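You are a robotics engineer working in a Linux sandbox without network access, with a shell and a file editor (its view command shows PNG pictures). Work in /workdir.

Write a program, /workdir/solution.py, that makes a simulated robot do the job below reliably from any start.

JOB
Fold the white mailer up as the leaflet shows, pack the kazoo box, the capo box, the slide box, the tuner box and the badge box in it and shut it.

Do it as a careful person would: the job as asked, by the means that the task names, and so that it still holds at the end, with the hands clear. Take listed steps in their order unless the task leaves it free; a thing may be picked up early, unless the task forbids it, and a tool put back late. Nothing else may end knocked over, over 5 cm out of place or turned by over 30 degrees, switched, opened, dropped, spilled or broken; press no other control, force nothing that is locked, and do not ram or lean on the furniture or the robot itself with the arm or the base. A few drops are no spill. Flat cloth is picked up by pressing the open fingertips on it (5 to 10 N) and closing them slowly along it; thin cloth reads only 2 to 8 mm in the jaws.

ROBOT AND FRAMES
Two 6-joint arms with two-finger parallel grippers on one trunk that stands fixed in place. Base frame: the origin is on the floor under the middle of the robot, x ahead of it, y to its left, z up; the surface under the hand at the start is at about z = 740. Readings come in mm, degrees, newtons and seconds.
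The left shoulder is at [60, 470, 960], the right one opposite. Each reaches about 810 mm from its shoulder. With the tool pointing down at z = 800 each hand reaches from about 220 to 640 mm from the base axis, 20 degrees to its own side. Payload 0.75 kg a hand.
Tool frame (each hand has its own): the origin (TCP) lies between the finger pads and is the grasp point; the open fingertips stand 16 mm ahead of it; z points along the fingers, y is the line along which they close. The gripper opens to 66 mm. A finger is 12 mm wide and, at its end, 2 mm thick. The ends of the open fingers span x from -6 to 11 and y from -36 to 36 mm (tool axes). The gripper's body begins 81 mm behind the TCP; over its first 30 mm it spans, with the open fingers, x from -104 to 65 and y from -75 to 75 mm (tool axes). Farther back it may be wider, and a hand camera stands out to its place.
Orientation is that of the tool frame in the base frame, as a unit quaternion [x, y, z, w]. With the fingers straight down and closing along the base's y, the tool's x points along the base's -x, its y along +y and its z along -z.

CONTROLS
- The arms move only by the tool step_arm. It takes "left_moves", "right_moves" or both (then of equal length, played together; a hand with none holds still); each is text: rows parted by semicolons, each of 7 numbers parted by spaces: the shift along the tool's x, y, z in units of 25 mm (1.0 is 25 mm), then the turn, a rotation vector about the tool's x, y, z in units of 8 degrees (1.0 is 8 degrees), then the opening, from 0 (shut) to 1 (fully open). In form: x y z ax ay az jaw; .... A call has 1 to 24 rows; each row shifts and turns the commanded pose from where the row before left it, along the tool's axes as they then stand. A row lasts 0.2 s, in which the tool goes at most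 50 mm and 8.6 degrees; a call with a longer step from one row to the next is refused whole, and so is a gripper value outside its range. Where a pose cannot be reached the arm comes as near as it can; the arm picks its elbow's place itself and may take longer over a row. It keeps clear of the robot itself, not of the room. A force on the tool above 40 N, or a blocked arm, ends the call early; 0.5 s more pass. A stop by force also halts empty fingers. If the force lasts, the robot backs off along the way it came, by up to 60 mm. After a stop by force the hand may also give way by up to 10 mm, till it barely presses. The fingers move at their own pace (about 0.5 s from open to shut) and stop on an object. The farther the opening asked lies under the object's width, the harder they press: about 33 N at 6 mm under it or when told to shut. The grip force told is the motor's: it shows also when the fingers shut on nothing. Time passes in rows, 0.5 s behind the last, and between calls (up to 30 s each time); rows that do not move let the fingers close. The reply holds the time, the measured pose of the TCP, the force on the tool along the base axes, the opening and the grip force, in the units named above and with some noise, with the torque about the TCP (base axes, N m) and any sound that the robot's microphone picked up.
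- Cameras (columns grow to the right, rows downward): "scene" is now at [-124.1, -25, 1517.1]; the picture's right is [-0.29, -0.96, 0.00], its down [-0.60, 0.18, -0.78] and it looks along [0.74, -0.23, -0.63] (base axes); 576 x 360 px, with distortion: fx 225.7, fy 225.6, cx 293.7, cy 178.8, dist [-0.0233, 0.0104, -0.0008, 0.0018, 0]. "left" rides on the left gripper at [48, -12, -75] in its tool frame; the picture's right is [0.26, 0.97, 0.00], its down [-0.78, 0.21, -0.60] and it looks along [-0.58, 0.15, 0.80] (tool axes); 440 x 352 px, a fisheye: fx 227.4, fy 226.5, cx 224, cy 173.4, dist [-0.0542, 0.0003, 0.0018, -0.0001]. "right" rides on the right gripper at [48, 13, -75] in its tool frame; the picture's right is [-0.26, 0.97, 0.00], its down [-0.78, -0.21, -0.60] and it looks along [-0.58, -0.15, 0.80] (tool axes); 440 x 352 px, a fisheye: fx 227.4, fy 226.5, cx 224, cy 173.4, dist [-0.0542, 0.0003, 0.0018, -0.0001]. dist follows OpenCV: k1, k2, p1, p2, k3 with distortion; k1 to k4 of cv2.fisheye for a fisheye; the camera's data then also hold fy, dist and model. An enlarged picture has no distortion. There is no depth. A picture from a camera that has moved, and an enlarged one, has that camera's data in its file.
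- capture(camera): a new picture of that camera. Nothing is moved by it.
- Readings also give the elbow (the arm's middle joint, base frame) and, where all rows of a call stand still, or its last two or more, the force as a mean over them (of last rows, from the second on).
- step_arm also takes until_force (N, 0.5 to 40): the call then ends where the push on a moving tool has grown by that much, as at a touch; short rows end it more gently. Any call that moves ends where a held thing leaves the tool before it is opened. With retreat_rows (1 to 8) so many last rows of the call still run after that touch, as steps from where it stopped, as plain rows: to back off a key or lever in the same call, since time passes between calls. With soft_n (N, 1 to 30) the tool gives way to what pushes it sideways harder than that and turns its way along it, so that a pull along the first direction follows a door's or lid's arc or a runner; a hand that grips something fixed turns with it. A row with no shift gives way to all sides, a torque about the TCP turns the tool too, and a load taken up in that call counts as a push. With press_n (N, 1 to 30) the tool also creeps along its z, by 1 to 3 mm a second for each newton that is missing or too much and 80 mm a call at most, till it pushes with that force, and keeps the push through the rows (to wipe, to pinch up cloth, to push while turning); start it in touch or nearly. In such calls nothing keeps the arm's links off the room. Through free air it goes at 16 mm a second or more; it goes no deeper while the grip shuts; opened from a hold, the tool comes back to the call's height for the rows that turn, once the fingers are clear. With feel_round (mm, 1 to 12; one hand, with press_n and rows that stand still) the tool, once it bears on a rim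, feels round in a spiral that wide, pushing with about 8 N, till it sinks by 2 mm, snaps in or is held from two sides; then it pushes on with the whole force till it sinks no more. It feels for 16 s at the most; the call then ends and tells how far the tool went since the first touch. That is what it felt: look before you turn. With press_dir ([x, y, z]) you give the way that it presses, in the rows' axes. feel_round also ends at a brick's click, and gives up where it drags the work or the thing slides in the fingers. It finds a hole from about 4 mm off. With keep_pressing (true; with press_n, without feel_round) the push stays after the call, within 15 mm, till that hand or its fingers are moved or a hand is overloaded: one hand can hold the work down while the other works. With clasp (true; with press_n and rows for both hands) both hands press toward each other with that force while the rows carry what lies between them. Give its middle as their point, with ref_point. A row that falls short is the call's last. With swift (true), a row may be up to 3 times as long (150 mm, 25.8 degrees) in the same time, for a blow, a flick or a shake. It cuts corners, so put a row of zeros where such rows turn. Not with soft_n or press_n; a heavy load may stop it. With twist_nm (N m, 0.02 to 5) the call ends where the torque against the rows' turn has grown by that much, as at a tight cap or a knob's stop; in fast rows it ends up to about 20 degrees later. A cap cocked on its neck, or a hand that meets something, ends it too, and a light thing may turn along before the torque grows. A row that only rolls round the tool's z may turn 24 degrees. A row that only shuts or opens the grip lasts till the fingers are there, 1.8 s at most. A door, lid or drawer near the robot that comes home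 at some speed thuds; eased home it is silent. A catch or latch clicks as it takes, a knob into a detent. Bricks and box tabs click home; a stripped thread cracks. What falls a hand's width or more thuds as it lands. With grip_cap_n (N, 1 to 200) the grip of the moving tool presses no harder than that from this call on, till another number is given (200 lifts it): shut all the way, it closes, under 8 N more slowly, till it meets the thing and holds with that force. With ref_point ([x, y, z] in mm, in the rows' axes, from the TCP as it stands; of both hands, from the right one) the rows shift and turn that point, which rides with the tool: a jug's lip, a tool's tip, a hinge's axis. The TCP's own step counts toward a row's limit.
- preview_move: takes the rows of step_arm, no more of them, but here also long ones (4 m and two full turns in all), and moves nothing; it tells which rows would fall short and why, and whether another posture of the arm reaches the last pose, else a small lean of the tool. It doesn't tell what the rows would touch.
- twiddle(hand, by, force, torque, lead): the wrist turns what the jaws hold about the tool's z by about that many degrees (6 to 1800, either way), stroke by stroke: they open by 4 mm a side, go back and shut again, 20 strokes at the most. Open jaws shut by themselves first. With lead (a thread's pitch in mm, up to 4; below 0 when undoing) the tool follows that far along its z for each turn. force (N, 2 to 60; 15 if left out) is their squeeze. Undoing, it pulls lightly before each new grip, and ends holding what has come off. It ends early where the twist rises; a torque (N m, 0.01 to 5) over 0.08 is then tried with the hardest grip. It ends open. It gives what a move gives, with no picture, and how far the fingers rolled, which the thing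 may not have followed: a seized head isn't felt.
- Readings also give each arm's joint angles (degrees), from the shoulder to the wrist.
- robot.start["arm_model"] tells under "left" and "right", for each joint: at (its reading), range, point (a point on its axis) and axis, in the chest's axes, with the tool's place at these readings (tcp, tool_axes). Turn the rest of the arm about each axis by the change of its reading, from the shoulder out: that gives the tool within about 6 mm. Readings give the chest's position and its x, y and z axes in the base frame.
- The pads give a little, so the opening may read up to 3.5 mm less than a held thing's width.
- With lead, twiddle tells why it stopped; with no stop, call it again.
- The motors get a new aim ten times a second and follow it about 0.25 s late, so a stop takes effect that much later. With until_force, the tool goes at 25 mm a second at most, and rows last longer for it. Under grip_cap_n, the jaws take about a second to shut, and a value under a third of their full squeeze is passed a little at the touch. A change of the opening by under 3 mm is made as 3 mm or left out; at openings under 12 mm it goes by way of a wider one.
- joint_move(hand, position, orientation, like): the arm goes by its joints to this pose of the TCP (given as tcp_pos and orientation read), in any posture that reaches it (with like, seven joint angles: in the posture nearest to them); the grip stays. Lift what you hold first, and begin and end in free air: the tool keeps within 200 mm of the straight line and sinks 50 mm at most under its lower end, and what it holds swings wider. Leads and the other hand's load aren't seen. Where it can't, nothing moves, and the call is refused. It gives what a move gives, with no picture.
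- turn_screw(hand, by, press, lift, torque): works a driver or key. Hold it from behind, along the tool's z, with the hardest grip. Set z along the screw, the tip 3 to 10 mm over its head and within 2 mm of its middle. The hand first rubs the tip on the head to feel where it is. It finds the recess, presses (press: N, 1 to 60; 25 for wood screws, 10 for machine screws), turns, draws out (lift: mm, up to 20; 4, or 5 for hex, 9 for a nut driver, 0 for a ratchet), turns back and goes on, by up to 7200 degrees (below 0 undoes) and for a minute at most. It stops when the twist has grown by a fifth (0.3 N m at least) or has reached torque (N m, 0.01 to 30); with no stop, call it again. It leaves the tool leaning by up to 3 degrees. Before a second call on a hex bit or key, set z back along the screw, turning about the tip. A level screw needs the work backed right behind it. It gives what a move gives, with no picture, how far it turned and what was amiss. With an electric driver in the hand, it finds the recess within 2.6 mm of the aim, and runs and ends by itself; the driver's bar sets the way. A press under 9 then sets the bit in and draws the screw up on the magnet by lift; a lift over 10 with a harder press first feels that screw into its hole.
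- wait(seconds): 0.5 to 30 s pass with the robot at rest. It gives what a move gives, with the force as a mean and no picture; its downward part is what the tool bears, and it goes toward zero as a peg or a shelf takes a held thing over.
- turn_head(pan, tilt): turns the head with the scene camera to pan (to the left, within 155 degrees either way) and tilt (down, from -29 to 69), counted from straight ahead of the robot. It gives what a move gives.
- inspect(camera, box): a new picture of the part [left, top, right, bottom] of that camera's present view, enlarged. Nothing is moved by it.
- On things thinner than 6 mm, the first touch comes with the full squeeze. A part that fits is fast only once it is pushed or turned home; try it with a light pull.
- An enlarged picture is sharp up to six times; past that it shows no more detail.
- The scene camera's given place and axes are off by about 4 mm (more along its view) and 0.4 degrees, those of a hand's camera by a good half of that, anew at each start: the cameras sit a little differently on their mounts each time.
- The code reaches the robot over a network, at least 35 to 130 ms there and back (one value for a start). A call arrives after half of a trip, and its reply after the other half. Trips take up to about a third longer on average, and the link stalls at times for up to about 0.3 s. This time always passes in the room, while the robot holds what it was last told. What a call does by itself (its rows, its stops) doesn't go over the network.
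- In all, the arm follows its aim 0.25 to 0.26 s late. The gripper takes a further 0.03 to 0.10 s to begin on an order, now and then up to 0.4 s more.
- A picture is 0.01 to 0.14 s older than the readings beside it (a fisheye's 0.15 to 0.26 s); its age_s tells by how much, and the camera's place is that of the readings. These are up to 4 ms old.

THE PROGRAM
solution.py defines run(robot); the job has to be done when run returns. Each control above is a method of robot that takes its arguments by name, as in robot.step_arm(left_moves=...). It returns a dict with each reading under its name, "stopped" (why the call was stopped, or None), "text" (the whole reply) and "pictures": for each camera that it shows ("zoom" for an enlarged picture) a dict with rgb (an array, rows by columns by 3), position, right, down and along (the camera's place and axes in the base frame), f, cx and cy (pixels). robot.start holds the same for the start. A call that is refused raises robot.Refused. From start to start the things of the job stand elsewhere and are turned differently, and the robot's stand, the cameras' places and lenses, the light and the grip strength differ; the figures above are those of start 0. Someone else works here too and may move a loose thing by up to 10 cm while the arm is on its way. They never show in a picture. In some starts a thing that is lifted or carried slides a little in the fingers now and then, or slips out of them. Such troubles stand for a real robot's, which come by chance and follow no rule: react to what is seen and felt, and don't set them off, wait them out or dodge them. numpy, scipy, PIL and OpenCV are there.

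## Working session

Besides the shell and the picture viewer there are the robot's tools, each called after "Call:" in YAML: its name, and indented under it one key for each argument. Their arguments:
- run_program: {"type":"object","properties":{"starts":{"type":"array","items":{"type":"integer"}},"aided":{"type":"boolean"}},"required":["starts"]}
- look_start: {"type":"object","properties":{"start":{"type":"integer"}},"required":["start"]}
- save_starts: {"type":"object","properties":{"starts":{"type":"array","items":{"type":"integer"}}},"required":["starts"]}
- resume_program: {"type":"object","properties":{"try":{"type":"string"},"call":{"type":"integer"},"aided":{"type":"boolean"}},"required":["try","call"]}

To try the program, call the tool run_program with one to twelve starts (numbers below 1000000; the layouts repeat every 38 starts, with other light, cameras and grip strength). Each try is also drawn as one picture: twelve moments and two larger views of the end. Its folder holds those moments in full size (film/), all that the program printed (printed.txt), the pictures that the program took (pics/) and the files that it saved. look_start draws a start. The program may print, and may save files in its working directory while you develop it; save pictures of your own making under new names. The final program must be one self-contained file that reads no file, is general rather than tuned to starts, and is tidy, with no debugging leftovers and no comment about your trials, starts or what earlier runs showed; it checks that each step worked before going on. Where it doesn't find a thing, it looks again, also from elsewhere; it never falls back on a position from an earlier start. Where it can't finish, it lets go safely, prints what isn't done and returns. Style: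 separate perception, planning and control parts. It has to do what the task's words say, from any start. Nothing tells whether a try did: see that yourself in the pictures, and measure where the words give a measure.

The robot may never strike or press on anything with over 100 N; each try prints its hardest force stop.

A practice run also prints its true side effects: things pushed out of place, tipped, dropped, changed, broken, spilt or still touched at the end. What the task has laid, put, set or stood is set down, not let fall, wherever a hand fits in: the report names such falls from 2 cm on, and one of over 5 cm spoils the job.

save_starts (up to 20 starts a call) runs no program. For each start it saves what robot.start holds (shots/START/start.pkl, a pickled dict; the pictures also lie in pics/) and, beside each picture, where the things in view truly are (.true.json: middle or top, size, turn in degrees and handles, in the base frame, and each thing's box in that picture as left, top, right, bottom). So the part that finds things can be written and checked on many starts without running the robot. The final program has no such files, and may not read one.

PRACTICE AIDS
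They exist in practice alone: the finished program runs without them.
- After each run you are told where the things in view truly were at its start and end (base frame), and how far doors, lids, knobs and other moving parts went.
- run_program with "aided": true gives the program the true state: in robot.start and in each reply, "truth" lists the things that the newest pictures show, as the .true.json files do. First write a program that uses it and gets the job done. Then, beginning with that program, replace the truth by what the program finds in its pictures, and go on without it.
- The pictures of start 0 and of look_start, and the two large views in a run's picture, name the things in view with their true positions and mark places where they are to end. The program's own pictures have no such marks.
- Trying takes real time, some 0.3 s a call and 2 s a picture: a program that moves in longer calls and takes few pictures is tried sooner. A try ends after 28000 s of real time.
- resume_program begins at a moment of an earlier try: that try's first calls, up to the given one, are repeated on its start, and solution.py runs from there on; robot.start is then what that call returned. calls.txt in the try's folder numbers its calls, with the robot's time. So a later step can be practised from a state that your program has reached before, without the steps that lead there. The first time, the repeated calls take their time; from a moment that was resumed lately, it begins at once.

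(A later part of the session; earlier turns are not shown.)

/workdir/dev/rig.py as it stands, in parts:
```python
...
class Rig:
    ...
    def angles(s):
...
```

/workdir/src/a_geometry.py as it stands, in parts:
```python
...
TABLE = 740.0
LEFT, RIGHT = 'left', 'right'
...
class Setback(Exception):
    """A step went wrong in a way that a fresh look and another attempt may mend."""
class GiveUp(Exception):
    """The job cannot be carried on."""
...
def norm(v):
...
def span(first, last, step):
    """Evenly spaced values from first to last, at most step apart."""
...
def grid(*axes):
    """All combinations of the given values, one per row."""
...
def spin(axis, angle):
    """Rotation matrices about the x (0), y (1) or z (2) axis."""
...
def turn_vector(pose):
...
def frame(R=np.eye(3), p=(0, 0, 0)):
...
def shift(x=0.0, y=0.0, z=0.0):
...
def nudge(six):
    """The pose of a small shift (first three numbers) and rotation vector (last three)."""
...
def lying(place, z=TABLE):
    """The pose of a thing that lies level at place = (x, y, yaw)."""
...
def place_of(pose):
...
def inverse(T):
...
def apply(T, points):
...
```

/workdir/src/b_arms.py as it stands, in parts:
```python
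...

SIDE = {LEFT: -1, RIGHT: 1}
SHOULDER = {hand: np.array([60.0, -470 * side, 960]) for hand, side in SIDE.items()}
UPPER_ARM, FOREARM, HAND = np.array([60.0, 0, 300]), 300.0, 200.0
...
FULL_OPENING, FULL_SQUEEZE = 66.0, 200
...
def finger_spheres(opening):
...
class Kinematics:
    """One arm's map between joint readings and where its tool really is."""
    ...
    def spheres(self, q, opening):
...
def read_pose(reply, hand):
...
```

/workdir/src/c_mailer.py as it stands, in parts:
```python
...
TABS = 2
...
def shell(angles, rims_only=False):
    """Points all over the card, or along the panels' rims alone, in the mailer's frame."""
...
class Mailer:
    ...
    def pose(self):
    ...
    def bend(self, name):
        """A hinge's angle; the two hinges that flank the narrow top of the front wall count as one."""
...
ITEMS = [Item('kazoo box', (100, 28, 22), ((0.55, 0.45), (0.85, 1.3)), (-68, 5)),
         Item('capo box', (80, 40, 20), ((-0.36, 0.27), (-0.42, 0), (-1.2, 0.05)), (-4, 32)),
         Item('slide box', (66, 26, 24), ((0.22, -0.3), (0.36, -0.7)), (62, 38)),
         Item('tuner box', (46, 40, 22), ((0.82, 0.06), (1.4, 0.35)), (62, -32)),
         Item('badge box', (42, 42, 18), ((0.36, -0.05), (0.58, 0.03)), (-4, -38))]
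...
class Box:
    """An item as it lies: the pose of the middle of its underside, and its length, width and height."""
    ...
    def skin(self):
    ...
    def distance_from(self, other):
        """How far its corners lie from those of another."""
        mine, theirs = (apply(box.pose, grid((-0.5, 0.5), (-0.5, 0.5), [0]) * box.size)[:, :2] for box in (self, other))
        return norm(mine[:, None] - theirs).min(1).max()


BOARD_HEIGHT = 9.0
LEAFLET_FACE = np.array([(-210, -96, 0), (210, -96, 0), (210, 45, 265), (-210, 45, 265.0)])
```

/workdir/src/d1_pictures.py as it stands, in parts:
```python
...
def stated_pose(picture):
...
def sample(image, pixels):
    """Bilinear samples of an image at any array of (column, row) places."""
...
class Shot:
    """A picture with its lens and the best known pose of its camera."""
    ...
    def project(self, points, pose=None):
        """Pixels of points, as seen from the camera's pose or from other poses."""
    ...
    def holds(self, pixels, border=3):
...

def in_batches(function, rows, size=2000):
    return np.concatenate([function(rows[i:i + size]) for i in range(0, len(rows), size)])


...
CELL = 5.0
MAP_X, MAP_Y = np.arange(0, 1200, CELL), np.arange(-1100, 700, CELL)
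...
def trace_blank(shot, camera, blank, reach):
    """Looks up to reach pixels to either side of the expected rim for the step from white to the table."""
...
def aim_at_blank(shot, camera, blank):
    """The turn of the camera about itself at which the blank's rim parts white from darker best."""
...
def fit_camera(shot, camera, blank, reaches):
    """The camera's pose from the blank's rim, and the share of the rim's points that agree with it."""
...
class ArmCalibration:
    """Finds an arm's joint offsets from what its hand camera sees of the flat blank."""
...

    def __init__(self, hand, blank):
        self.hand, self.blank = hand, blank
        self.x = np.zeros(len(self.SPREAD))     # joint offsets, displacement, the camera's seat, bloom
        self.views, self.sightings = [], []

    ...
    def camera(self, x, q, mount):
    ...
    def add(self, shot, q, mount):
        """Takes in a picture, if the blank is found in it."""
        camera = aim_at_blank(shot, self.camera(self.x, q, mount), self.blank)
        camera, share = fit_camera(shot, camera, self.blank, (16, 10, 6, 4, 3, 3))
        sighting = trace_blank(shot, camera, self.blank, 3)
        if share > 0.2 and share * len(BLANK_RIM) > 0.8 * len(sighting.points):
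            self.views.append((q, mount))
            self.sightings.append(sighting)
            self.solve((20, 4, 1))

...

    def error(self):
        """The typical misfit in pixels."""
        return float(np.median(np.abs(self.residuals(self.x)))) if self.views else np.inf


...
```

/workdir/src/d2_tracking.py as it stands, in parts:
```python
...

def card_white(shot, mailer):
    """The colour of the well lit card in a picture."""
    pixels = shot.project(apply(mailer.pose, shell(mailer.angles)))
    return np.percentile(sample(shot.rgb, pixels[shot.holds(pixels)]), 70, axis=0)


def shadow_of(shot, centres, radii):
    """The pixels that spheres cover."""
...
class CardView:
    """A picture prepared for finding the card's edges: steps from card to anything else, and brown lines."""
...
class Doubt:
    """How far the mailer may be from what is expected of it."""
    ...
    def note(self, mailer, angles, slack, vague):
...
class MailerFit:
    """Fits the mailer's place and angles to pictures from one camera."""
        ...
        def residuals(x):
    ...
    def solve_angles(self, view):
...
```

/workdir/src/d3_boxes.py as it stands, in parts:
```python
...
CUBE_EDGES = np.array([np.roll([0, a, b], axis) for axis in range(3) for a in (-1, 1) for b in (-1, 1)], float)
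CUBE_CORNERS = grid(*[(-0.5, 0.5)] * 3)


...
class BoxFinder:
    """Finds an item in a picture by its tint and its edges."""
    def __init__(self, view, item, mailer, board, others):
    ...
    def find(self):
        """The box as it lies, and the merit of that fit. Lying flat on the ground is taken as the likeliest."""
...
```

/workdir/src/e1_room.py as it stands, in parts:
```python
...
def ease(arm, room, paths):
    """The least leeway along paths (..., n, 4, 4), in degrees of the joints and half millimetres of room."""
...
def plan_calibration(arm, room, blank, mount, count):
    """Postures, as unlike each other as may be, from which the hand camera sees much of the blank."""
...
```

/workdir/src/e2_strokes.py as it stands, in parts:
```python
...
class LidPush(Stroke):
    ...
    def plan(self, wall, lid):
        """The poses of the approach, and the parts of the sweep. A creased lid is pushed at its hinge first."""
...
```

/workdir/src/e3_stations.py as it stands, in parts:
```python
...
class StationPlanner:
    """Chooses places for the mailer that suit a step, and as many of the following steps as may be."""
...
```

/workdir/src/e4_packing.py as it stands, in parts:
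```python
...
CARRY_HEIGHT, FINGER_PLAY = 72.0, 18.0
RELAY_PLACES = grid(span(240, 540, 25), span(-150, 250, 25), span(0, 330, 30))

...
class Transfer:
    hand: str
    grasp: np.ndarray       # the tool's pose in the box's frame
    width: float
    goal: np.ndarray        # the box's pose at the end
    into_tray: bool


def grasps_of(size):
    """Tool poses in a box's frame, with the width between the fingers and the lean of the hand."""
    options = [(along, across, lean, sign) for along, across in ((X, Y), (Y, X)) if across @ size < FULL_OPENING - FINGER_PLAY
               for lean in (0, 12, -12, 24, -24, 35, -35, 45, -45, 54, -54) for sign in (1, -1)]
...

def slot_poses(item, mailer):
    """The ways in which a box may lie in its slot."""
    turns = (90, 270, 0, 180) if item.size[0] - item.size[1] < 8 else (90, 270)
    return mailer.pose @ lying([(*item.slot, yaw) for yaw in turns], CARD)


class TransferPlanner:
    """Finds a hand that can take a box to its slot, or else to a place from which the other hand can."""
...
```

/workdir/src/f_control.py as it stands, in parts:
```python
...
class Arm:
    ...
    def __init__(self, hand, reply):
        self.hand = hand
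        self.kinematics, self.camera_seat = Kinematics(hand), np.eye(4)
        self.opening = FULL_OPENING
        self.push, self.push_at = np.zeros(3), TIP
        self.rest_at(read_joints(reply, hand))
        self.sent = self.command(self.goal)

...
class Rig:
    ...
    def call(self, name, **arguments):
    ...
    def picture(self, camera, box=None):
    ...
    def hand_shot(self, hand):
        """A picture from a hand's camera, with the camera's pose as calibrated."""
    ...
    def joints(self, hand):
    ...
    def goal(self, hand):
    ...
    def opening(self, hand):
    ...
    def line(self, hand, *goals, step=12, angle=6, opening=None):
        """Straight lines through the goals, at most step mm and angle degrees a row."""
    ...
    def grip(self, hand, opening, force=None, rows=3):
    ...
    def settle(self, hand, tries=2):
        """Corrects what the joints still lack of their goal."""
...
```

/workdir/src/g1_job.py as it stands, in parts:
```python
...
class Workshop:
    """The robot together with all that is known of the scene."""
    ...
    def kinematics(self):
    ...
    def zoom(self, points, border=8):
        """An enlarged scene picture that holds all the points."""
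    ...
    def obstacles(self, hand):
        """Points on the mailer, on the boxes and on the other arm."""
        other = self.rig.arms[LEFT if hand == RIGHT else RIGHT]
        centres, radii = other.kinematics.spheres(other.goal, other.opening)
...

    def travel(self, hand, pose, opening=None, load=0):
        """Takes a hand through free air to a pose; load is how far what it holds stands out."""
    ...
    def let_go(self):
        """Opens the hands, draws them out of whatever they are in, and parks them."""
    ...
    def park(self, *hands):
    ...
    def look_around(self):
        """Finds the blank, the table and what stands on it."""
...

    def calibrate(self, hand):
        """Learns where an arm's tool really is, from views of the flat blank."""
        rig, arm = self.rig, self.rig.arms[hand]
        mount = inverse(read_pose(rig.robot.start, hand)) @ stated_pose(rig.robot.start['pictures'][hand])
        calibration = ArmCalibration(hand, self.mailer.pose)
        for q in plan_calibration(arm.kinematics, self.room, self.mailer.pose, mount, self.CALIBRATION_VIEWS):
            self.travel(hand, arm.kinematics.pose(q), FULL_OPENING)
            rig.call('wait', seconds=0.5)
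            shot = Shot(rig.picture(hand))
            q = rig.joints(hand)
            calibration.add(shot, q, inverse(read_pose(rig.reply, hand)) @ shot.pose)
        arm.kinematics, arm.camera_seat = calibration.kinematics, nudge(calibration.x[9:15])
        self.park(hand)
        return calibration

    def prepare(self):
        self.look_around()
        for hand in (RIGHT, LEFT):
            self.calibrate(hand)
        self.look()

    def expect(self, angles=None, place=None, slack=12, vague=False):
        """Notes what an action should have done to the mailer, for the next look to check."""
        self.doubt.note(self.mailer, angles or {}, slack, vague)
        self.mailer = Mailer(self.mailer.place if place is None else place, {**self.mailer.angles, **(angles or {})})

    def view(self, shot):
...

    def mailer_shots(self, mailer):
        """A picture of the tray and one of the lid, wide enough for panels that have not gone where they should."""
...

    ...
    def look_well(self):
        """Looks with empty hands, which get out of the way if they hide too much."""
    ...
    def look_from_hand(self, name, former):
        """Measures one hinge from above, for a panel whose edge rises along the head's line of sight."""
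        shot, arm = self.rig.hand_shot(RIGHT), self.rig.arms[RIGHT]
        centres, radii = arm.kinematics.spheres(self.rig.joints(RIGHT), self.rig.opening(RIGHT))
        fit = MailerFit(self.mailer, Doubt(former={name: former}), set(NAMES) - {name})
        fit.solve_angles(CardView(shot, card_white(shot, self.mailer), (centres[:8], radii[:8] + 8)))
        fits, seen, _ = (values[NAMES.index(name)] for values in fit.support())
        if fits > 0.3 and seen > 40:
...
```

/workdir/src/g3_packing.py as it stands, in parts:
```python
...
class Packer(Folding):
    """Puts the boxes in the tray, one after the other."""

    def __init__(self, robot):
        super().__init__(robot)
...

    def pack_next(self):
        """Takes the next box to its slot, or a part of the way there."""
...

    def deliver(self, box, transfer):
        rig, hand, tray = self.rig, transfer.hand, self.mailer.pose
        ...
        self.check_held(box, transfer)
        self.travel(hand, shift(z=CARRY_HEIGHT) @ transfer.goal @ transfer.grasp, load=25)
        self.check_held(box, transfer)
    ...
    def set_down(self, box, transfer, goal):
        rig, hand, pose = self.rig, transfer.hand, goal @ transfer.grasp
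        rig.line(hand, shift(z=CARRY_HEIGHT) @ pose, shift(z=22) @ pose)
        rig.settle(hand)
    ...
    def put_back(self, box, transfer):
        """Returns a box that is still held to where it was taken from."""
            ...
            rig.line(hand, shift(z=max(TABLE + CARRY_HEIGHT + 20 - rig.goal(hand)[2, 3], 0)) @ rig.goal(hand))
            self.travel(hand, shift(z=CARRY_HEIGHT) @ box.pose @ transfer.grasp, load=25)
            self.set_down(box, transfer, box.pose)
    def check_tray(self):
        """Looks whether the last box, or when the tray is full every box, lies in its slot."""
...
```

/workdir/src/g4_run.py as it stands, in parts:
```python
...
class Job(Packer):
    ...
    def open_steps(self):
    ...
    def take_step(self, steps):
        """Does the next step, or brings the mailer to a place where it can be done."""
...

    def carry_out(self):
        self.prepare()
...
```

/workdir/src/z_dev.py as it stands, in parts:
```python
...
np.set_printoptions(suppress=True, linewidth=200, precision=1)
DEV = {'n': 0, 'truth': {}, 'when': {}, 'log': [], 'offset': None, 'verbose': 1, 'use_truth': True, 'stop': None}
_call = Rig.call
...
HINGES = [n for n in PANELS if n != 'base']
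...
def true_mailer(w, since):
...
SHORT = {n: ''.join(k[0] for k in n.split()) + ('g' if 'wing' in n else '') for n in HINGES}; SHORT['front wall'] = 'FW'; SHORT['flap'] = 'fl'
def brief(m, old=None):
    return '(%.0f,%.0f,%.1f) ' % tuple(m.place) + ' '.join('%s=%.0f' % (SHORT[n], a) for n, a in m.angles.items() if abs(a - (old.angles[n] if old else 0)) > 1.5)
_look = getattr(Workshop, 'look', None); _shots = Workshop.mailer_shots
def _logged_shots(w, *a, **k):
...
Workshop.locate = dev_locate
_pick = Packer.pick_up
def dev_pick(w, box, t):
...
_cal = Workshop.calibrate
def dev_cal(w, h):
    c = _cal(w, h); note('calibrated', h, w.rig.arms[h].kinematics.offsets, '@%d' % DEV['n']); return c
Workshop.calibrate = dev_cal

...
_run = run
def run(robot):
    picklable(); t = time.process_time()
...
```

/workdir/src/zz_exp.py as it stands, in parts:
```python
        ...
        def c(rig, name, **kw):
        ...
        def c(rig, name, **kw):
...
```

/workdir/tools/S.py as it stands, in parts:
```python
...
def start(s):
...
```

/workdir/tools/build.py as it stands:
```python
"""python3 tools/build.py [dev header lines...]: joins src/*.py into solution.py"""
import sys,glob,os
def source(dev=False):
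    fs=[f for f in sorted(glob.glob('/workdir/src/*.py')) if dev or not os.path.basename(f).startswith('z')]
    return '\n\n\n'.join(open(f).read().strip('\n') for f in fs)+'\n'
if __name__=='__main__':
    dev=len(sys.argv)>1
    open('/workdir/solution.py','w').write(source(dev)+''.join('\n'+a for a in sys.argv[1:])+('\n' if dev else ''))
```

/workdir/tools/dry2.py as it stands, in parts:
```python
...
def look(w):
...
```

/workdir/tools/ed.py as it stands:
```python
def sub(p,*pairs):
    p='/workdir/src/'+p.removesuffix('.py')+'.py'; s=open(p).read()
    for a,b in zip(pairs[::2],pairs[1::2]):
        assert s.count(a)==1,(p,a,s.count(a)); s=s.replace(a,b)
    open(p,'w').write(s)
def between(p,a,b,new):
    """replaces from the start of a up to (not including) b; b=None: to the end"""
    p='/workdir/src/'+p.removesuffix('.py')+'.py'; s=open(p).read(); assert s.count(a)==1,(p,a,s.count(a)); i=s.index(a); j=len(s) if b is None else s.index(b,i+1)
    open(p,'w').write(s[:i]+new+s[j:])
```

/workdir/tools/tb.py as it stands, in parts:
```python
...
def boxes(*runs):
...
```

```bash
cd /workdir/tools; export OMP_NUM_THREADS=1; cat > /tmp/e.py <<'E'
from ed import *
sub('c_mailer', '''        return norm(mine[:, None] - theirs).min(1).max()
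''', '''        return norm(mine[:, None] - theirs).min(1).max()

    def turned_like(self, other):
        """The same box, described by whichever of its equal poses is nearest to another's."""
        poses = self.pose @ frame(spin(2, np.arange(0, 360, 90)))
        return Box(self.item, poses[norm(turn_vector(inverse(other.pose) @ poses)).argmin()], other.size)
''')
sub('d1_pictures', '''    def error(self):
        """The typical misfit in pixels."""
        return float(np.median(np.abs(self.residuals(self.x)))) if self.views else np.inf
''', '''    def is_sound(self):
        return len(self.views) >= 5 and np.median(np.abs(self.residuals(self.x))) < 1.0

    def white(self):
        """The card's colour, from the views that are least overexposed."""
        whites = np.array([card_white(sighting.shot, self.blank) for sighting in self.sightings])
        return np.median(whites[whites.max(1) <= np.median(whites.max(1))], 0)
''', '''    def __init__(self, hand, blank):
        self.hand, self.blank = hand, blank
''', '''    def __init__(self, hand, blank):
        self.hand, self.blank = hand, blank
''', '''aim_at_blank(shot, self.camera(self.x, q, mount), self.blank)''', '''aim_at_blank(shot, self.camera(self.x, q, mount), self.blank.pose)''',
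'''fit_camera(shot, camera, self.blank, (16, 10, 6, 4, 3, 3))''', '''fit_camera(shot, camera, self.blank.pose, (16, 10, 6, 4, 3, 3))''',
'''trace_blank(shot, camera, self.blank, 3)''', '''trace_blank(shot, camera, self.blank.pose, 3)''')
sub('d2_tracking', '''def card_white(shot, mailer):
    """The colour of the well lit card in a picture."""
    pixels = shot.project(apply(mailer.pose, shell(mailer.angles)))
    return np.percentile(sample(shot.rgb, pixels[shot.holds(pixels)]), 70, axis=0)


''', '')
sub('d1_pictures', '''def in_batches(''', '''def card_white(shot, mailer):
    """The colour of the well lit card in a picture."""
    pixels = shot.project(apply(mailer.pose, shell(mailer.angles)))
    return np.percentile(sample(shot.rgb, pixels[np.argsort(~shot.holds(pixels))[:max(shot.holds(pixels).sum(), 1)]]), 70, axis=0)


def in_batches(''')
sub('d1_pictures', '''    return np.percentile(sample(shot.rgb, pixels[np.argsort(~shot.holds(pixels))[:max(shot.holds(pixels).sum(), 1)]]), 70, axis=0)
''', '''    if not shot.holds(pixels).any():
        raise Setback('the mailer is out of view')
    return np.percentile(sample(shot.rgb, pixels[shot.holds(pixels)]), 70, axis=0)
''')
sub('f_control', '''        self.kinematics, self.camera_seat = Kinematics(hand), np.eye(4)
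''', '''        self.kinematics, self.camera_seat, self.camera_white = Kinematics(hand), np.eye(4), None
''')
between('g1_job', '    def calibrate(self, hand):', '    def expect(', '''    def calibrate(self, hand):
        """Learns where an arm's tool really is, from views of the flat blank. Tells whether that worked."""
        rig, arm, blank = self.rig, self.rig.arms[hand], self.mailer
        mount = inverse(read_pose(rig.robot.start, hand)) @ stated_pose(rig.robot.start['pictures'][hand])
        calibration = ArmCalibration(hand, blank)
        for q in plan_calibration(arm.kinematics, self.room, blank.pose, mount, self.CALIBRATION_VIEWS):
            with contextlib.suppress(Setback):
                self.travel(hand, arm.kinematics.pose(q), FULL_OPENING)
                rig.call('wait', seconds=0.5)
                shot = Shot(rig.picture(hand))
                calibration.add(shot, rig.joints(hand), inverse(read_pose(rig.reply, hand)) @ shot.pose)
        self.park(hand)
        self.look()
        if norm((self.mailer.place - blank.place) * [1, 1, 3]) > 5 or not calibration.is_sound():
            return False
        arm.kinematics, arm.camera_seat = calibration.kinematics, nudge(calibration.x[9:15])
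        arm.camera_white = calibration.white()
        return True

    def prepare(self):
        self.look_around()
        for hand in (RIGHT, LEFT):
            if not any(self.calibrate(hand) for _ in range(3)):
                raise GiveUp(f'the {hand} arm could not be calibrated')

''')
between('g1_job', '    def mailer_shots(', '    def mailer_shots(', '') if 0 else None
sub('g1_job', '''    def mailer_shots(self, mailer):''', '''    def hand_view(self, hand, of_card=False):
        """A picture from a hand's camera prepared for fitting, with the fingers masked."""
        shot, arm = self.rig.hand_shot(hand), self.rig.arms[hand]
        fingers = finger_spheres(self.rig.opening(hand))
        return CardView(shot, card_white(shot, self.mailer) if of_card else arm.camera_white,
                        (apply(self.rig.pose(hand), fingers[:, :3]), fingers[:, 3] + 8))

    def mailer_shots(self, mailer):''', '''        shot, arm = self.rig.hand_shot(RIGHT), self.rig.arms[RIGHT]
        centres, radii = arm.kinematics.spheres(self.rig.joints(RIGHT), self.rig.opening(RIGHT))
        fit = MailerFit(self.mailer, Doubt(former={name: former}), set(NAMES) - {name})
        fit.solve_angles(CardView(shot, card_white(shot, self.mailer), (centres[:8], radii[:8] + 8)))
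''', '''        fit = MailerFit(self.mailer, Doubt(former={name: former}), set(NAMES) - {name})
        fit.solve_angles(self.hand_view(RIGHT, of_card=True))
''')
between('g3_packing', '    def pack_next(self):', '    def deliver(', '''    def others(self, item):
        return [box for name, box in self.boxes.items() if name != item.name]

    def box_views(self, item, hand):
        """Ever more pictures in which an item may be found: the head's first, then the hands' from above."""
        known, tray = self.boxes.get(item.name), self.mailer.pose[:3, 3]
        if hand:
            yield self.hand_view(hand)
        if known:
            yield self.view(self.zoom(known.skin(), 25))
        self.park(LEFT, RIGHT)
        board = np.array([*np.argwhere(self.survey.board).mean(0) * CELL + [MAP_X[0], MAP_Y[0]], TABLE])
        likeliest = known.pose[:3, 3] if known else board
        spots = sorted(grid((330, 560), (-480, -240, 0, 240), [TABLE]), key=lambda spot: norm(spot - likeliest))
        for spot in [likeliest, tray, *spots]:
            yield self.view(self.zoom(spot + grid((-160, 160), (-160, 160), (0, 40)), 0))
        for spot in [likeliest, tray, *spots]:
            peek = plan_peek(self.kinematics(), self.room, spot)
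            if peek:
                self.park(OTHER[peek[0]])
                self.travel(*peek, FULL_OPENING)
                yield self.hand_view(peek[0])

    def locate(self, item, hand=None):
        """Finds an item, if need be far from where it was; a hand that is over it is asked first."""
        known, best = self.boxes.get(item.name), (None, self.FAINT)
        for view in self.box_views(item, hand):
            box, merit = BoxFinder(view, item, self.mailer, self.survey.board, self.others(item)).find()
            merit += 0.15 * bool(box and known and box.distance_from(known) < 8)
            best = max(best, (box, merit), key=lambda each: each[1])
            if merit > self.PLAIN:
                break
        if not best[0]:
            raise Setback(f'the {item.name} is not to be seen')
        self.boxes[item.name] = best[0]
        return best[0]

    def pack_next(self):
        """Takes the next box to its slot, or a part of the way there."""
        loose = [item for item in ITEMS if item.name not in self.packed]
        self.park(LEFT, RIGHT)
        for item in loose:
            self.locate(item)
        box, transfer = self.approach(self.boxes[loose[0].name])
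        self.pick_up(box, transfer)
        try:
            self.deliver(box, transfer)
        except Setback:
            self.put_back(box, transfer)
            raise
        if transfer.into_tray:
            self.packed.append(box.item.name)
            self.check_tray()

    def approach(self, box):
        """Plans a transfer and brings its hand over the box, which the hand's camera then measures."""
        for _ in range(4):
            transfer = TransferPlanner(self.kinematics(), self.room, self.survey, self.mailer, box, self.others(box.item)).plan()
            self.park(OTHER[transfer.hand])
            self.travel(transfer.hand, transfer.over(box.pose), transfer.width + FINGER_PLAY)
            planned, box = box, self.locate(box.item, transfer.hand)
            if box.distance_from(planned) < 7 and abs((box.pose - planned.pose)[2, 3]) < 12:
                return box.turned_like(planned), transfer
        raise Setback(f'the {box.item.name} does not stay where it was seen')

    def check_held(self, box, transfer):
        if abs(self.rig.opening(transfer.hand) + 1 - transfer.width) > 8:
            raise Setback(f'the {box.item.name} is not held')

    def pick_up(self, box, transfer):
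        rig, hand, grasp = self.rig, transfer.hand, box.pose @ transfer.grasp
        if norm((rig.goal(hand) - transfer.over(box.pose))[:3, 3]) > 20:
            self.travel(hand, transfer.over(box.pose), transfer.width + FINGER_PLAY)
        rig.line(hand, shift(z=30) @ grasp)
        rig.settle(hand)
        rig.line(hand, grasp, step=6)
        if (rig.pose(hand) - grasp)[2, 3] > 6:
            raise Setback(f'the fingers did not get down beside the {box.item.name}')
        rig.grip(hand, 0, 18, rows=6)
        self.check_held(box, transfer)

''')
sub('g3_packing', '''    """Puts the boxes in the tray, one after the other."""
''', '''    """Puts the boxes in the tray, one after the other."""
    PLAIN, FAINT = 0.64, 0.45       # merits of a box that is surely seen, and of one that barely is
''', "self.travel(hand, shift(z=CARRY_HEIGHT) @ transfer.goal @ transfer.grasp, load=25)", "self.travel(hand, transfer.over(transfer.goal), load=25)",
"self.travel(hand, shift(z=CARRY_HEIGHT) @ box.pose @ transfer.grasp, load=25)", "self.travel(hand, transfer.over(box.pose), load=25)",
"rig.line(hand, shift(z=CARRY_HEIGHT) @ pose, shift(z=22) @ pose)", "rig.line(hand, transfer.over(goal), shift(z=22) @ pose)")
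sub('e4_packing', '''    into_tray: bool
''', '''    into_tray: bool

    def over(self, box_pose):
        """The tool's pose at carrying height above a box."""
        return shift(z=CARRY_HEIGHT) @ box_pose @ self.grasp
''', 'grid(span(240, 540, 25), span(-150', 'grid(span(290, 540, 25), span(-150', '''def slot_poses(''', '''def plan_peek(arms, room, spot):
    """A hand and a pose from which its camera looks down on a spot of the table, or None."""
    poses, _, leans = grasps_of(np.array([40, 40, 20]))
    poses = shift(*spot + 30 * Z) @ poses @ shift(25, 0, -150)
    merits = {hand: np.minimum(ease(arm, room, poses[:, None]), 10) - 0.1 * np.abs(leans) for hand, arm in arms.items()}
    hand = max(merits, key=lambda hand: merits[hand].max())
    return (hand, poses[merits[hand].argmax()]) if merits[hand].max() > 0 else None


def slot_poses(''')
sub('b_arms', "SIDE = {LEFT: -1, RIGHT: 1}\n", "SIDE, OTHER = {LEFT: -1, RIGHT: 1}, {LEFT: RIGHT, RIGHT: LEFT}\n")
sub('g1_job', "self.rig.arms[LEFT if hand == RIGHT else RIGHT]", "self.rig.arms[OTHER[hand]]")
between('g4_run', "    def carry_out(self):", "def run(", '''    def recover(self):
        """Lets go and looks at everything anew."""
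        self.let_go()
        self.expect(slack=15, vague=True)
        self.look_well()

    def carry_out(self):
        self.prepare()
        self.planner, troubled = StationPlanner(self.kinematics(), self.survey), False
        for _ in range(self.MOST_ROUNDS):
            try:
                if troubled:
                    self.recover()
                steps, troubled = self.open_steps(), False
                if not steps:
                    return
                self.take_step(steps)
            except Setback as setback:
                print(f'Setback: {setback}.')
                self.setbacks, troubled = self.setbacks + 1, True
                if self.setbacks > self.MOST_SETBACKS:
                    raise GiveUp('one attempt after the other has failed') from setback
        raise GiveUp('too many attempts')


''')
sub('d3_boxes', "CUBE_CORNERS = grid(*[(-0.5, 0.5)] * 3)\n", "")
E
python3 /tmp/e.py; cat data.py | head -40; cat S.py; grep -n "CUBE_CORNERS" *.py; cat dd.sh; sed -n 1,200p dry2.py | head -90
```

```text
from S import *
def looks(*runs):
    for r in runs:
        for D in sorted(glob.glob(f'/workdir/runs/{r}*/')):
            if not os.path.exists(D+'looks.pkl'): continue
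            m=picmap(D)
            for i,e in enumerate(unpickle_all(D+'looks.pkl')):
                if 'truth' in e and all(c in m for c in e['calls']):
                    e['run'],e['i'],e['files']=D.split('/')[-2],i,[m[c] for c in e['calls']]; yield e
def shots(e): return [Shot(pic(f),e['corr']) for f in e['files']]
"""from S import *: everything in src, plus helpers"""
import sys,glob,os,pickle,json,time
for _f in sorted(glob.glob('/workdir/src/*.py')): exec(compile(open(_f).read(),_f,'exec'),globals())
from mont import mont
np.set_printoptions(suppress=True,linewidth=200,precision=1)
def start(s):
    d=pickle.load(open(f'/workdir/shots/{s}/start.pkl','rb')); T={}
    for c in ('left','right','scene'):
        for t in json.load(open(f'/workdir/shots/{s}/pics/000_{c}.true.json'))['things']: T[t['name']]=t
    return d,T
def pic(f):
    p=json.load(open(f[:-3]+'json')); p['rgb']=cv2.imread(f)[...,::-1].copy(); return p
def dots(im,uv,c=(0,0,255),k=1):
    for u in np.reshape(uv,(-1,2)):
        if np.isfinite(u).all() and abs(u).max()<1e4: cv2.circle(im,(int(round(((u[0]+.5)*k-.5)*8)),int(round(((u[1]+.5)*k-.5)*8))),5,c,-1,cv2.LINE_AA,3)
def show_survey(shot,place,sv,label):
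    im=(255*(top_view(shot)/255)**.7).astype('u1')[...,::-1].copy()
    for m,c in ((sv.table,(255,255,0)),(sv.clutter,(0,0,255)),(sv.board,(255,0,0)),(map_mask(apply(lying(place),np.c_[BLANK_OUTLINE,np.zeros(len(BLANK_OUTLINE))])),(255,0,255))):
        im[m&~ndimage.binary_erosion(m)]=c
    f=apply(lying(sv.leaflet),LEAFLET_FACE); o=shot.pose[:3,3]; f=o+(f-o)*((740-o[2])/(f[:,2:]-o[2]))
    cv2.polylines(im,[map_cells(f)[:,::-1].astype('i4')],True,(0,255,255))
    im=im[230:20:-1,335:15:-1].copy(); cv2.putText(im,str(label),(5,20),0,.6,(255,255,0),2); return im
sys.modules['<run_path>']=sys.modules[__name__]
def picmap(D):
    calls=[int(l.split()[0]) for l in open(D+'calls.txt') if l.split()[-1] in('capture','inspect')]; fs=sorted(glob.glob(D+'pics/*.png'),key=lambda f:int(os.path.basename(f).split('_')[0]))
    fs=[f for f in fs if not os.path.basename(f).startswith('000')]; return dict(zip(calls[::-1],fs[::-1]))
def layout(s):
    o=pickle.load(open('/workdir/tools/sv.pkl','rb'))[s]; return o['place'].copy(),Survey(o['table'],o['clutter'],o['board'],o['leaflet']),o
t25.py:5:    im=cv2.resize(np.dstack([F.mask*255]*3).astype('u1'),None,fx=3,fy=3,interpolation=0); h=cv2.convexHull((v.shot.project(apply(T.pose,(CUBE_CORNERS+[0,0,.5])*T.size))*3+1).astype('i4')); cv2.polylines(im,[h],True,(0,0,255))
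tb.py:12:    if b: dots(im,v.shot.project(apply(b.pose,(CUBE_CORNERS+[0,0,.5])*b.size)),(0,255,0))
#!/bin/bash
# dd.sh starts...: dry runs on two cores, one short line each
cd /workdir/tools; A=(); B=(); i=0; for s in "$@"; do if ((i++%2)); then B+=($s); else A+=($s); fi; done
(timeout 560 python3 dry2.py ${A[@]} > /tmp/o1 2>&1 & if ((${#B[@]})); then timeout 560 python3 dry2.py ${B[@]} > /tmp/o2 2>&1; else : > /tmp/o2; fi; wait)
cat /tmp/o1 /tmp/o2 | sed 's/The mailer is folded, packed and shut./ok/' | uniq | awk '{printf "%s ",$0} /rows/{print ""}' | sed 's/  */ /g' | cut -c1-330 | sort -n
"""runs the job on the kinematic fake: every expectation comes true"""
from S import *
import S, fake
D='/tmp/dry'+sys.argv[1]; os.makedirs(D,exist_ok=True); os.chdir(D)
def prepare(w):
    p,w.survey,o=layout(s); w.room=Room(w.survey); w.mailer=Mailer(p); w.scene=Shot(w.rig.robot.start['pictures']['scene']); DEV['boxes']=o['boxes']
    for h in SIDE: w.rig.anchor(h); w.rig.line(h, shift(290 - w.rig.goal(h)[0, 3], -60 * SIDE[h], 30) @ w.rig.goal(h), step=30)
    w.park(RIGHT,LEFT)
def look(w):
    w.doubt=Doubt()
def locate(w,item):
    if item.name not in w.boxes:
        t=start(s)[1][item.name]; w.boxes[item.name]=Box(item,lying([*t['centre'][:2],t['yaw']],749),np.array(item.size,float))
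    return w.boxes[item.name]
Workshop.locate=locate; Packer.check_held=lambda *a:None
Rig.touch_down=lambda *a:(-2.,15.); Job.MOST_ROUNDS=90; Folding.seat_tabs=lambda w,s:setattr(w.rig,'clicks',2); Folding.level=lambda *a:-2.3; Job.prepare=prepare; Workshop.look=look; Rig.settle=lambda *a:None; Rig.pose=Rig.goal; Job.take_step=S._take
_nm=StationPlanner.next_move
def nm(self,step,m):
    r=_nm(self,step,m); note("move?",step,r and (round(r.worth,1),round(r.leeway,1),type(r.stroke).__name__,getattr(r.stroke,"name",""),r.stroke.variant,r.stroke.merits(self.arms,self.room(step),m.pose[None]).max().round(1),r.stroke.bind(self.arms,self.room(step),m.pose) and "")); return r
StationPlanner.next_move=nm
for s in map(int,sys.argv[1:]):
    if os.path.exists('notes.txt'): os.remove('notes.txt')
    r=fake.Fake(s); t=time.time(); DEV['n']=0; print(s,end=' '); run(r); print('  ',' '.join(l.split()[3][0]+l.split()[5] for l in open('notes.txt') if l.startswith('  pick')),'rows',r.rows,'calls',DEV['n'],'%.0fs'%(time.time()-t),flush=True)Traceback (most recent call last):
  File "/tmp/e.py", line 1, in <module>
    from ed import *
ModuleNotFoundError: No module named 'ed'
```

```bash
cd /workdir/tools; export OMP_NUM_THREADS=1 PYTHONPATH=/workdir/tools; python3 /tmp/e.py; cat > /tmp/e2.py <<'E'
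from ed import *
between('z_dev', "_look = getattr(Workshop, 'look', None)", "_pick = Packer.pick_up", '''_look = Workshop.look; _shots = Workshop.mailer_shots
def _logged_shots(w, *a, **k):
    s = _shots(w, *a, **k); DEV['shots'] = s; return s
Workshop.mailer_shots = _logged_shots
def arms_now(w): return {h: (a.kinematics, w.rig.joints(h), w.rig.opening(h)) for h, a in w.rig.arms.items()}
def dev_look(w):
    since = DEV['n']; e = dict(expected=copy.deepcopy(w.mailer), doubt=copy.deepcopy(w.doubt), corr=w.correction, arms=arms_now(w), white=w.white, latched=w.rig.clicks >= TABS)
    doubt, lost, flag = w.doubt, None, False
    try: flag = _look(w)
    except Setback as s: lost = s
    e['seen'] = copy.deepcopy(w.mailer); after = w.doubt
    e['calls'] = [s.picture['call'] for s in DEV['shots']]; old = DEV.get('last'); msg = 'LOST ' if lost else '' if flag else 'unclear '
    if DEV['n'] - since > 2: msg += 'x%d ' % (DEV['n'] - since)
    if DEV['truth']:
        w.doubt = doubt; m, tilt, stale = true_mailer(w, since); w.doubt = after
        if DEV['offset'] is None: DEV['offset'] = lying(DEV['first']) @ inverse(lying(m.place)) if norm((DEV['first'] - m.place)[:2]) < 15 else np.eye(4)
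        m.place = place_of(DEV['offset'] @ m.pose); e.update(truth=m, tilt=tilt, stale=stale, items={i.name: DEV['truth'].get(i.name) for i in ITEMS})
        d = {SHORT[n]: round(w.mailer.bend(n) - m.bend(n)) for n in HINGES if abs(w.mailer.bend(n) - m.bend(n)) > (9 if 'ear' in n else 4) and n not in stale and n != 'inner wall' and not (n == 'wall top' and 'inner wall' in stale)}
        dp = w.mailer.place - m.place
        if d or norm(dp[:2]) > 2.5 or abs(dp[2]) > 1: msg += 'ERR %s %s' % (dp, d)
        if DEV['use_truth']: w.mailer = copy.deepcopy(m)
        msg += ' tilt %d' % tilt if tilt else ''
    note('  look', e['calls'][0], brief(e.get('truth', w.mailer), old), msg); DEV['last'] = copy.deepcopy(e.get('truth', w.mailer))
    with open('looks.pkl', 'ab') as f: pickle.dump(e, f)
    if lost: raise lost
    return flag
Workshop.look = dev_look
_hand = Workshop.look_from_hand
def dev_hand(w, name, former):
    e = dict(name=name, former=former, expected=copy.deepcopy(w.mailer), arm=copy.deepcopy(w.rig.arms[RIGHT]), reply={k: v for k, v in w.rig.reply.items() if k not in ('pictures', 'truth')}, call=DEV['n'] + 1)
    _hand(w, name, former); e['truth'] = DEV['last']
    note('  hand', e['call'], name, '%.0f -> %.0f' % (e['expected'].angles[name], w.mailer.angles[name]), 'true %.0f' % DEV['last'].angles[name] if DEV['truth'] else '')
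    with open('hands.pkl', 'ab') as f: pickle.dump(e, f)
Workshop.look_from_hand = dev_hand
_locate = Packer.locate; _find = BoxFinder.find
def dev_find(f):
    r = _find(f); DEV['finds'].append(dict(call=f.shot.picture['call'], pose=f.shot.pose, merit=r[1], box=r[0])); return r
BoxFinder.find = dev_find
def dev_locate(w, item, hand=None):
    e = dict(item=item.name, expected=copy.deepcopy(w.boxes.get(item.name)), mailer=copy.deepcopy(w.mailer), corr=w.correction, since=DEV['n'], boxes=copy.deepcopy(w.boxes), arms=arms_now(w), hand=hand, white=w.white, whites={h: a.camera_white for h, a in w.rig.arms.items()})
    msg, lost, DEV['finds'] = '', None, []
    try: e['seen'] = copy.deepcopy(_locate(w, item, hand))
    except Setback as s: lost = s
    e['until'] = DEV['n']; e['finds'] = DEV['finds']; t = DEV['truth'].get(item.name)
    if t:
        lo, hi = t['foot_top_z']; size = np.array(item.size, float)
        if abs(hi - lo - size[1]) < abs(hi - lo - size[2]) - 1 and t['tilt'] > 45: size = size[[0, 2, 1]]
        b = Box(item, (DEV['offset'] if DEV['offset'] is not None else np.eye(4)) @ lying([*t['centre'][:2], t['yaw']], lo), size); e['truth'] = b
        if 'seen' in e: msg = 'err %.1f %s' % (b.distance_from(e['seen']), (e['seen'].pose - b.pose)[:3, 3]) + ' stale' * (DEV['when'][item.name] <= e['since'])
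        msg += ' tilt %d' % t['tilt'] if t['tilt'] else ''
    b = w.boxes.get(item.name); note('  box', e['since'] + 1, item.name, hand or '', 'LOST' if lost else np.r_[place_of(b.pose), b.pose[2, 3]].round(), ' '.join('%.2f' % f['merit'] for f in e['finds']), msg)
    with open('boxes.pkl', 'ab') as f: pickle.dump(e, f)
    if lost: raise lost
    return b
Packer.locate = dev_locate
''')
sub('z_dev', "'use_truth': True", "'use_truth': False", '''    c = _cal(w, h); note('calibrated', h, w.rig.arms[h].kinematics.offsets, '@%d' % DEV['n']); return c
''', '''    c = _cal(w, h); note('calibrated', h, c, w.rig.arms[h].kinematics.offsets, '@%d' % DEV['n'], DEV['cal'], w.rig.arms[h].camera_white); return c
_sound = ArmCalibration.is_sound
def dev_sound(c):
    DEV['cal'] = '%d views %.2f px' % (len(c.views), np.median(np.abs(c.residuals(c.x))) if c.views else 0); return _sound(c)
ArmCalibration.is_sound = dev_sound
''', "DEV = {'n': 0,", "DEV = {'cal': '', 'finds': [], 'n': 0,")
E
python3 /tmp/e2.py; sed -i 's/^def locate(w,item):/def locate(w,item,hand=None):/; s/^Workshop.locate=locate;/Packer.locate=locate; Workshop.look_from_hand=lambda *a:None;/; s/^    w.doubt=Doubt()$/    w.doubt=Doubt(); return True/' dry2.py; echo "CUBE_CORNERS = grid(*[(-0.5, 0.5)] * 3)" >> S.py; df -h /workdir | tail -1; du -sh /workdir/runs; ./dd.sh 0 6 21 30
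```

```text
/dev/vda        252G  3.0G   79G   4% /
1.5G	/workdir/runs
Traceback (most recent call last): File "/workdir/tools/dry2.py", line 2, in <module> from S import * File "/workdir/tools/S.py", line 3, in <module> for _f in sorted(glob.glob('/workdir/src/*.py')): exec(compile(open(_f).read(),_f,'exec'),globals()) ~~~~^^^^^^^^^^^^^^^^^^^^^^^^^^^^^^^^^^^^^^^^^^^^^^ File "/workdir/src/a_geometr
```

```bash
cd /workdir/tools; tail -12 /tmp/o1; tail -5 /tmp/o2
```

```text
Traceback (most recent call last):
  File "/workdir/tools/dry2.py", line 2, in <module>
    from S import *
  File "/workdir/tools/S.py", line 3, in <module>
    for _f in sorted(glob.glob('/workdir/src/*.py')): exec(compile(open(_f).read(),_f,'exec'),globals())
                                                      ~~~~^^^^^^^^^^^^^^^^^^^^^^^^^^^^^^^^^^^^^^^^^^^^^^
  File "/workdir/src/a_geometry.py", line 11, in <module>
    import cv2
ModuleNotFoundError: No module named 'cv2'
    for _f in sorted(glob.glob('/workdir/src/*.py')): exec(compile(open(_f).read(),_f,'exec'),globals())
                                                      ~~~~^^^^^^^^^^^^^^^^^^^^^^^^^^^^^^^^^^^^^^^^^^^^^^
  File "/workdir/src/a_geometry.py", line 11, in <module>
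    import cv2
ModuleNotFoundError: No module named 'cv2'
```

```bash
cd /workdir/tools; export OMP_NUM_THREADS=1; ./dd.sh 0 6 21 30; cd ..; python3 tools/build.py pass
```

```text
0 ok r45 r45 l0 r0 l0 r12 l12 r12 rows 5141 calls 502 15s 
6 ok r12 r12 r24 r35 l0 r12 rows 5230 calls 507 22s 
21 ok l0 r12 l0 r0 r24 r0 r12 rows 5035 calls 491 16s 
30 ok l0 r12 l0 r0 l0 r0 l12 r12 l24 r0 rows 5314 calls 538 24s 
```

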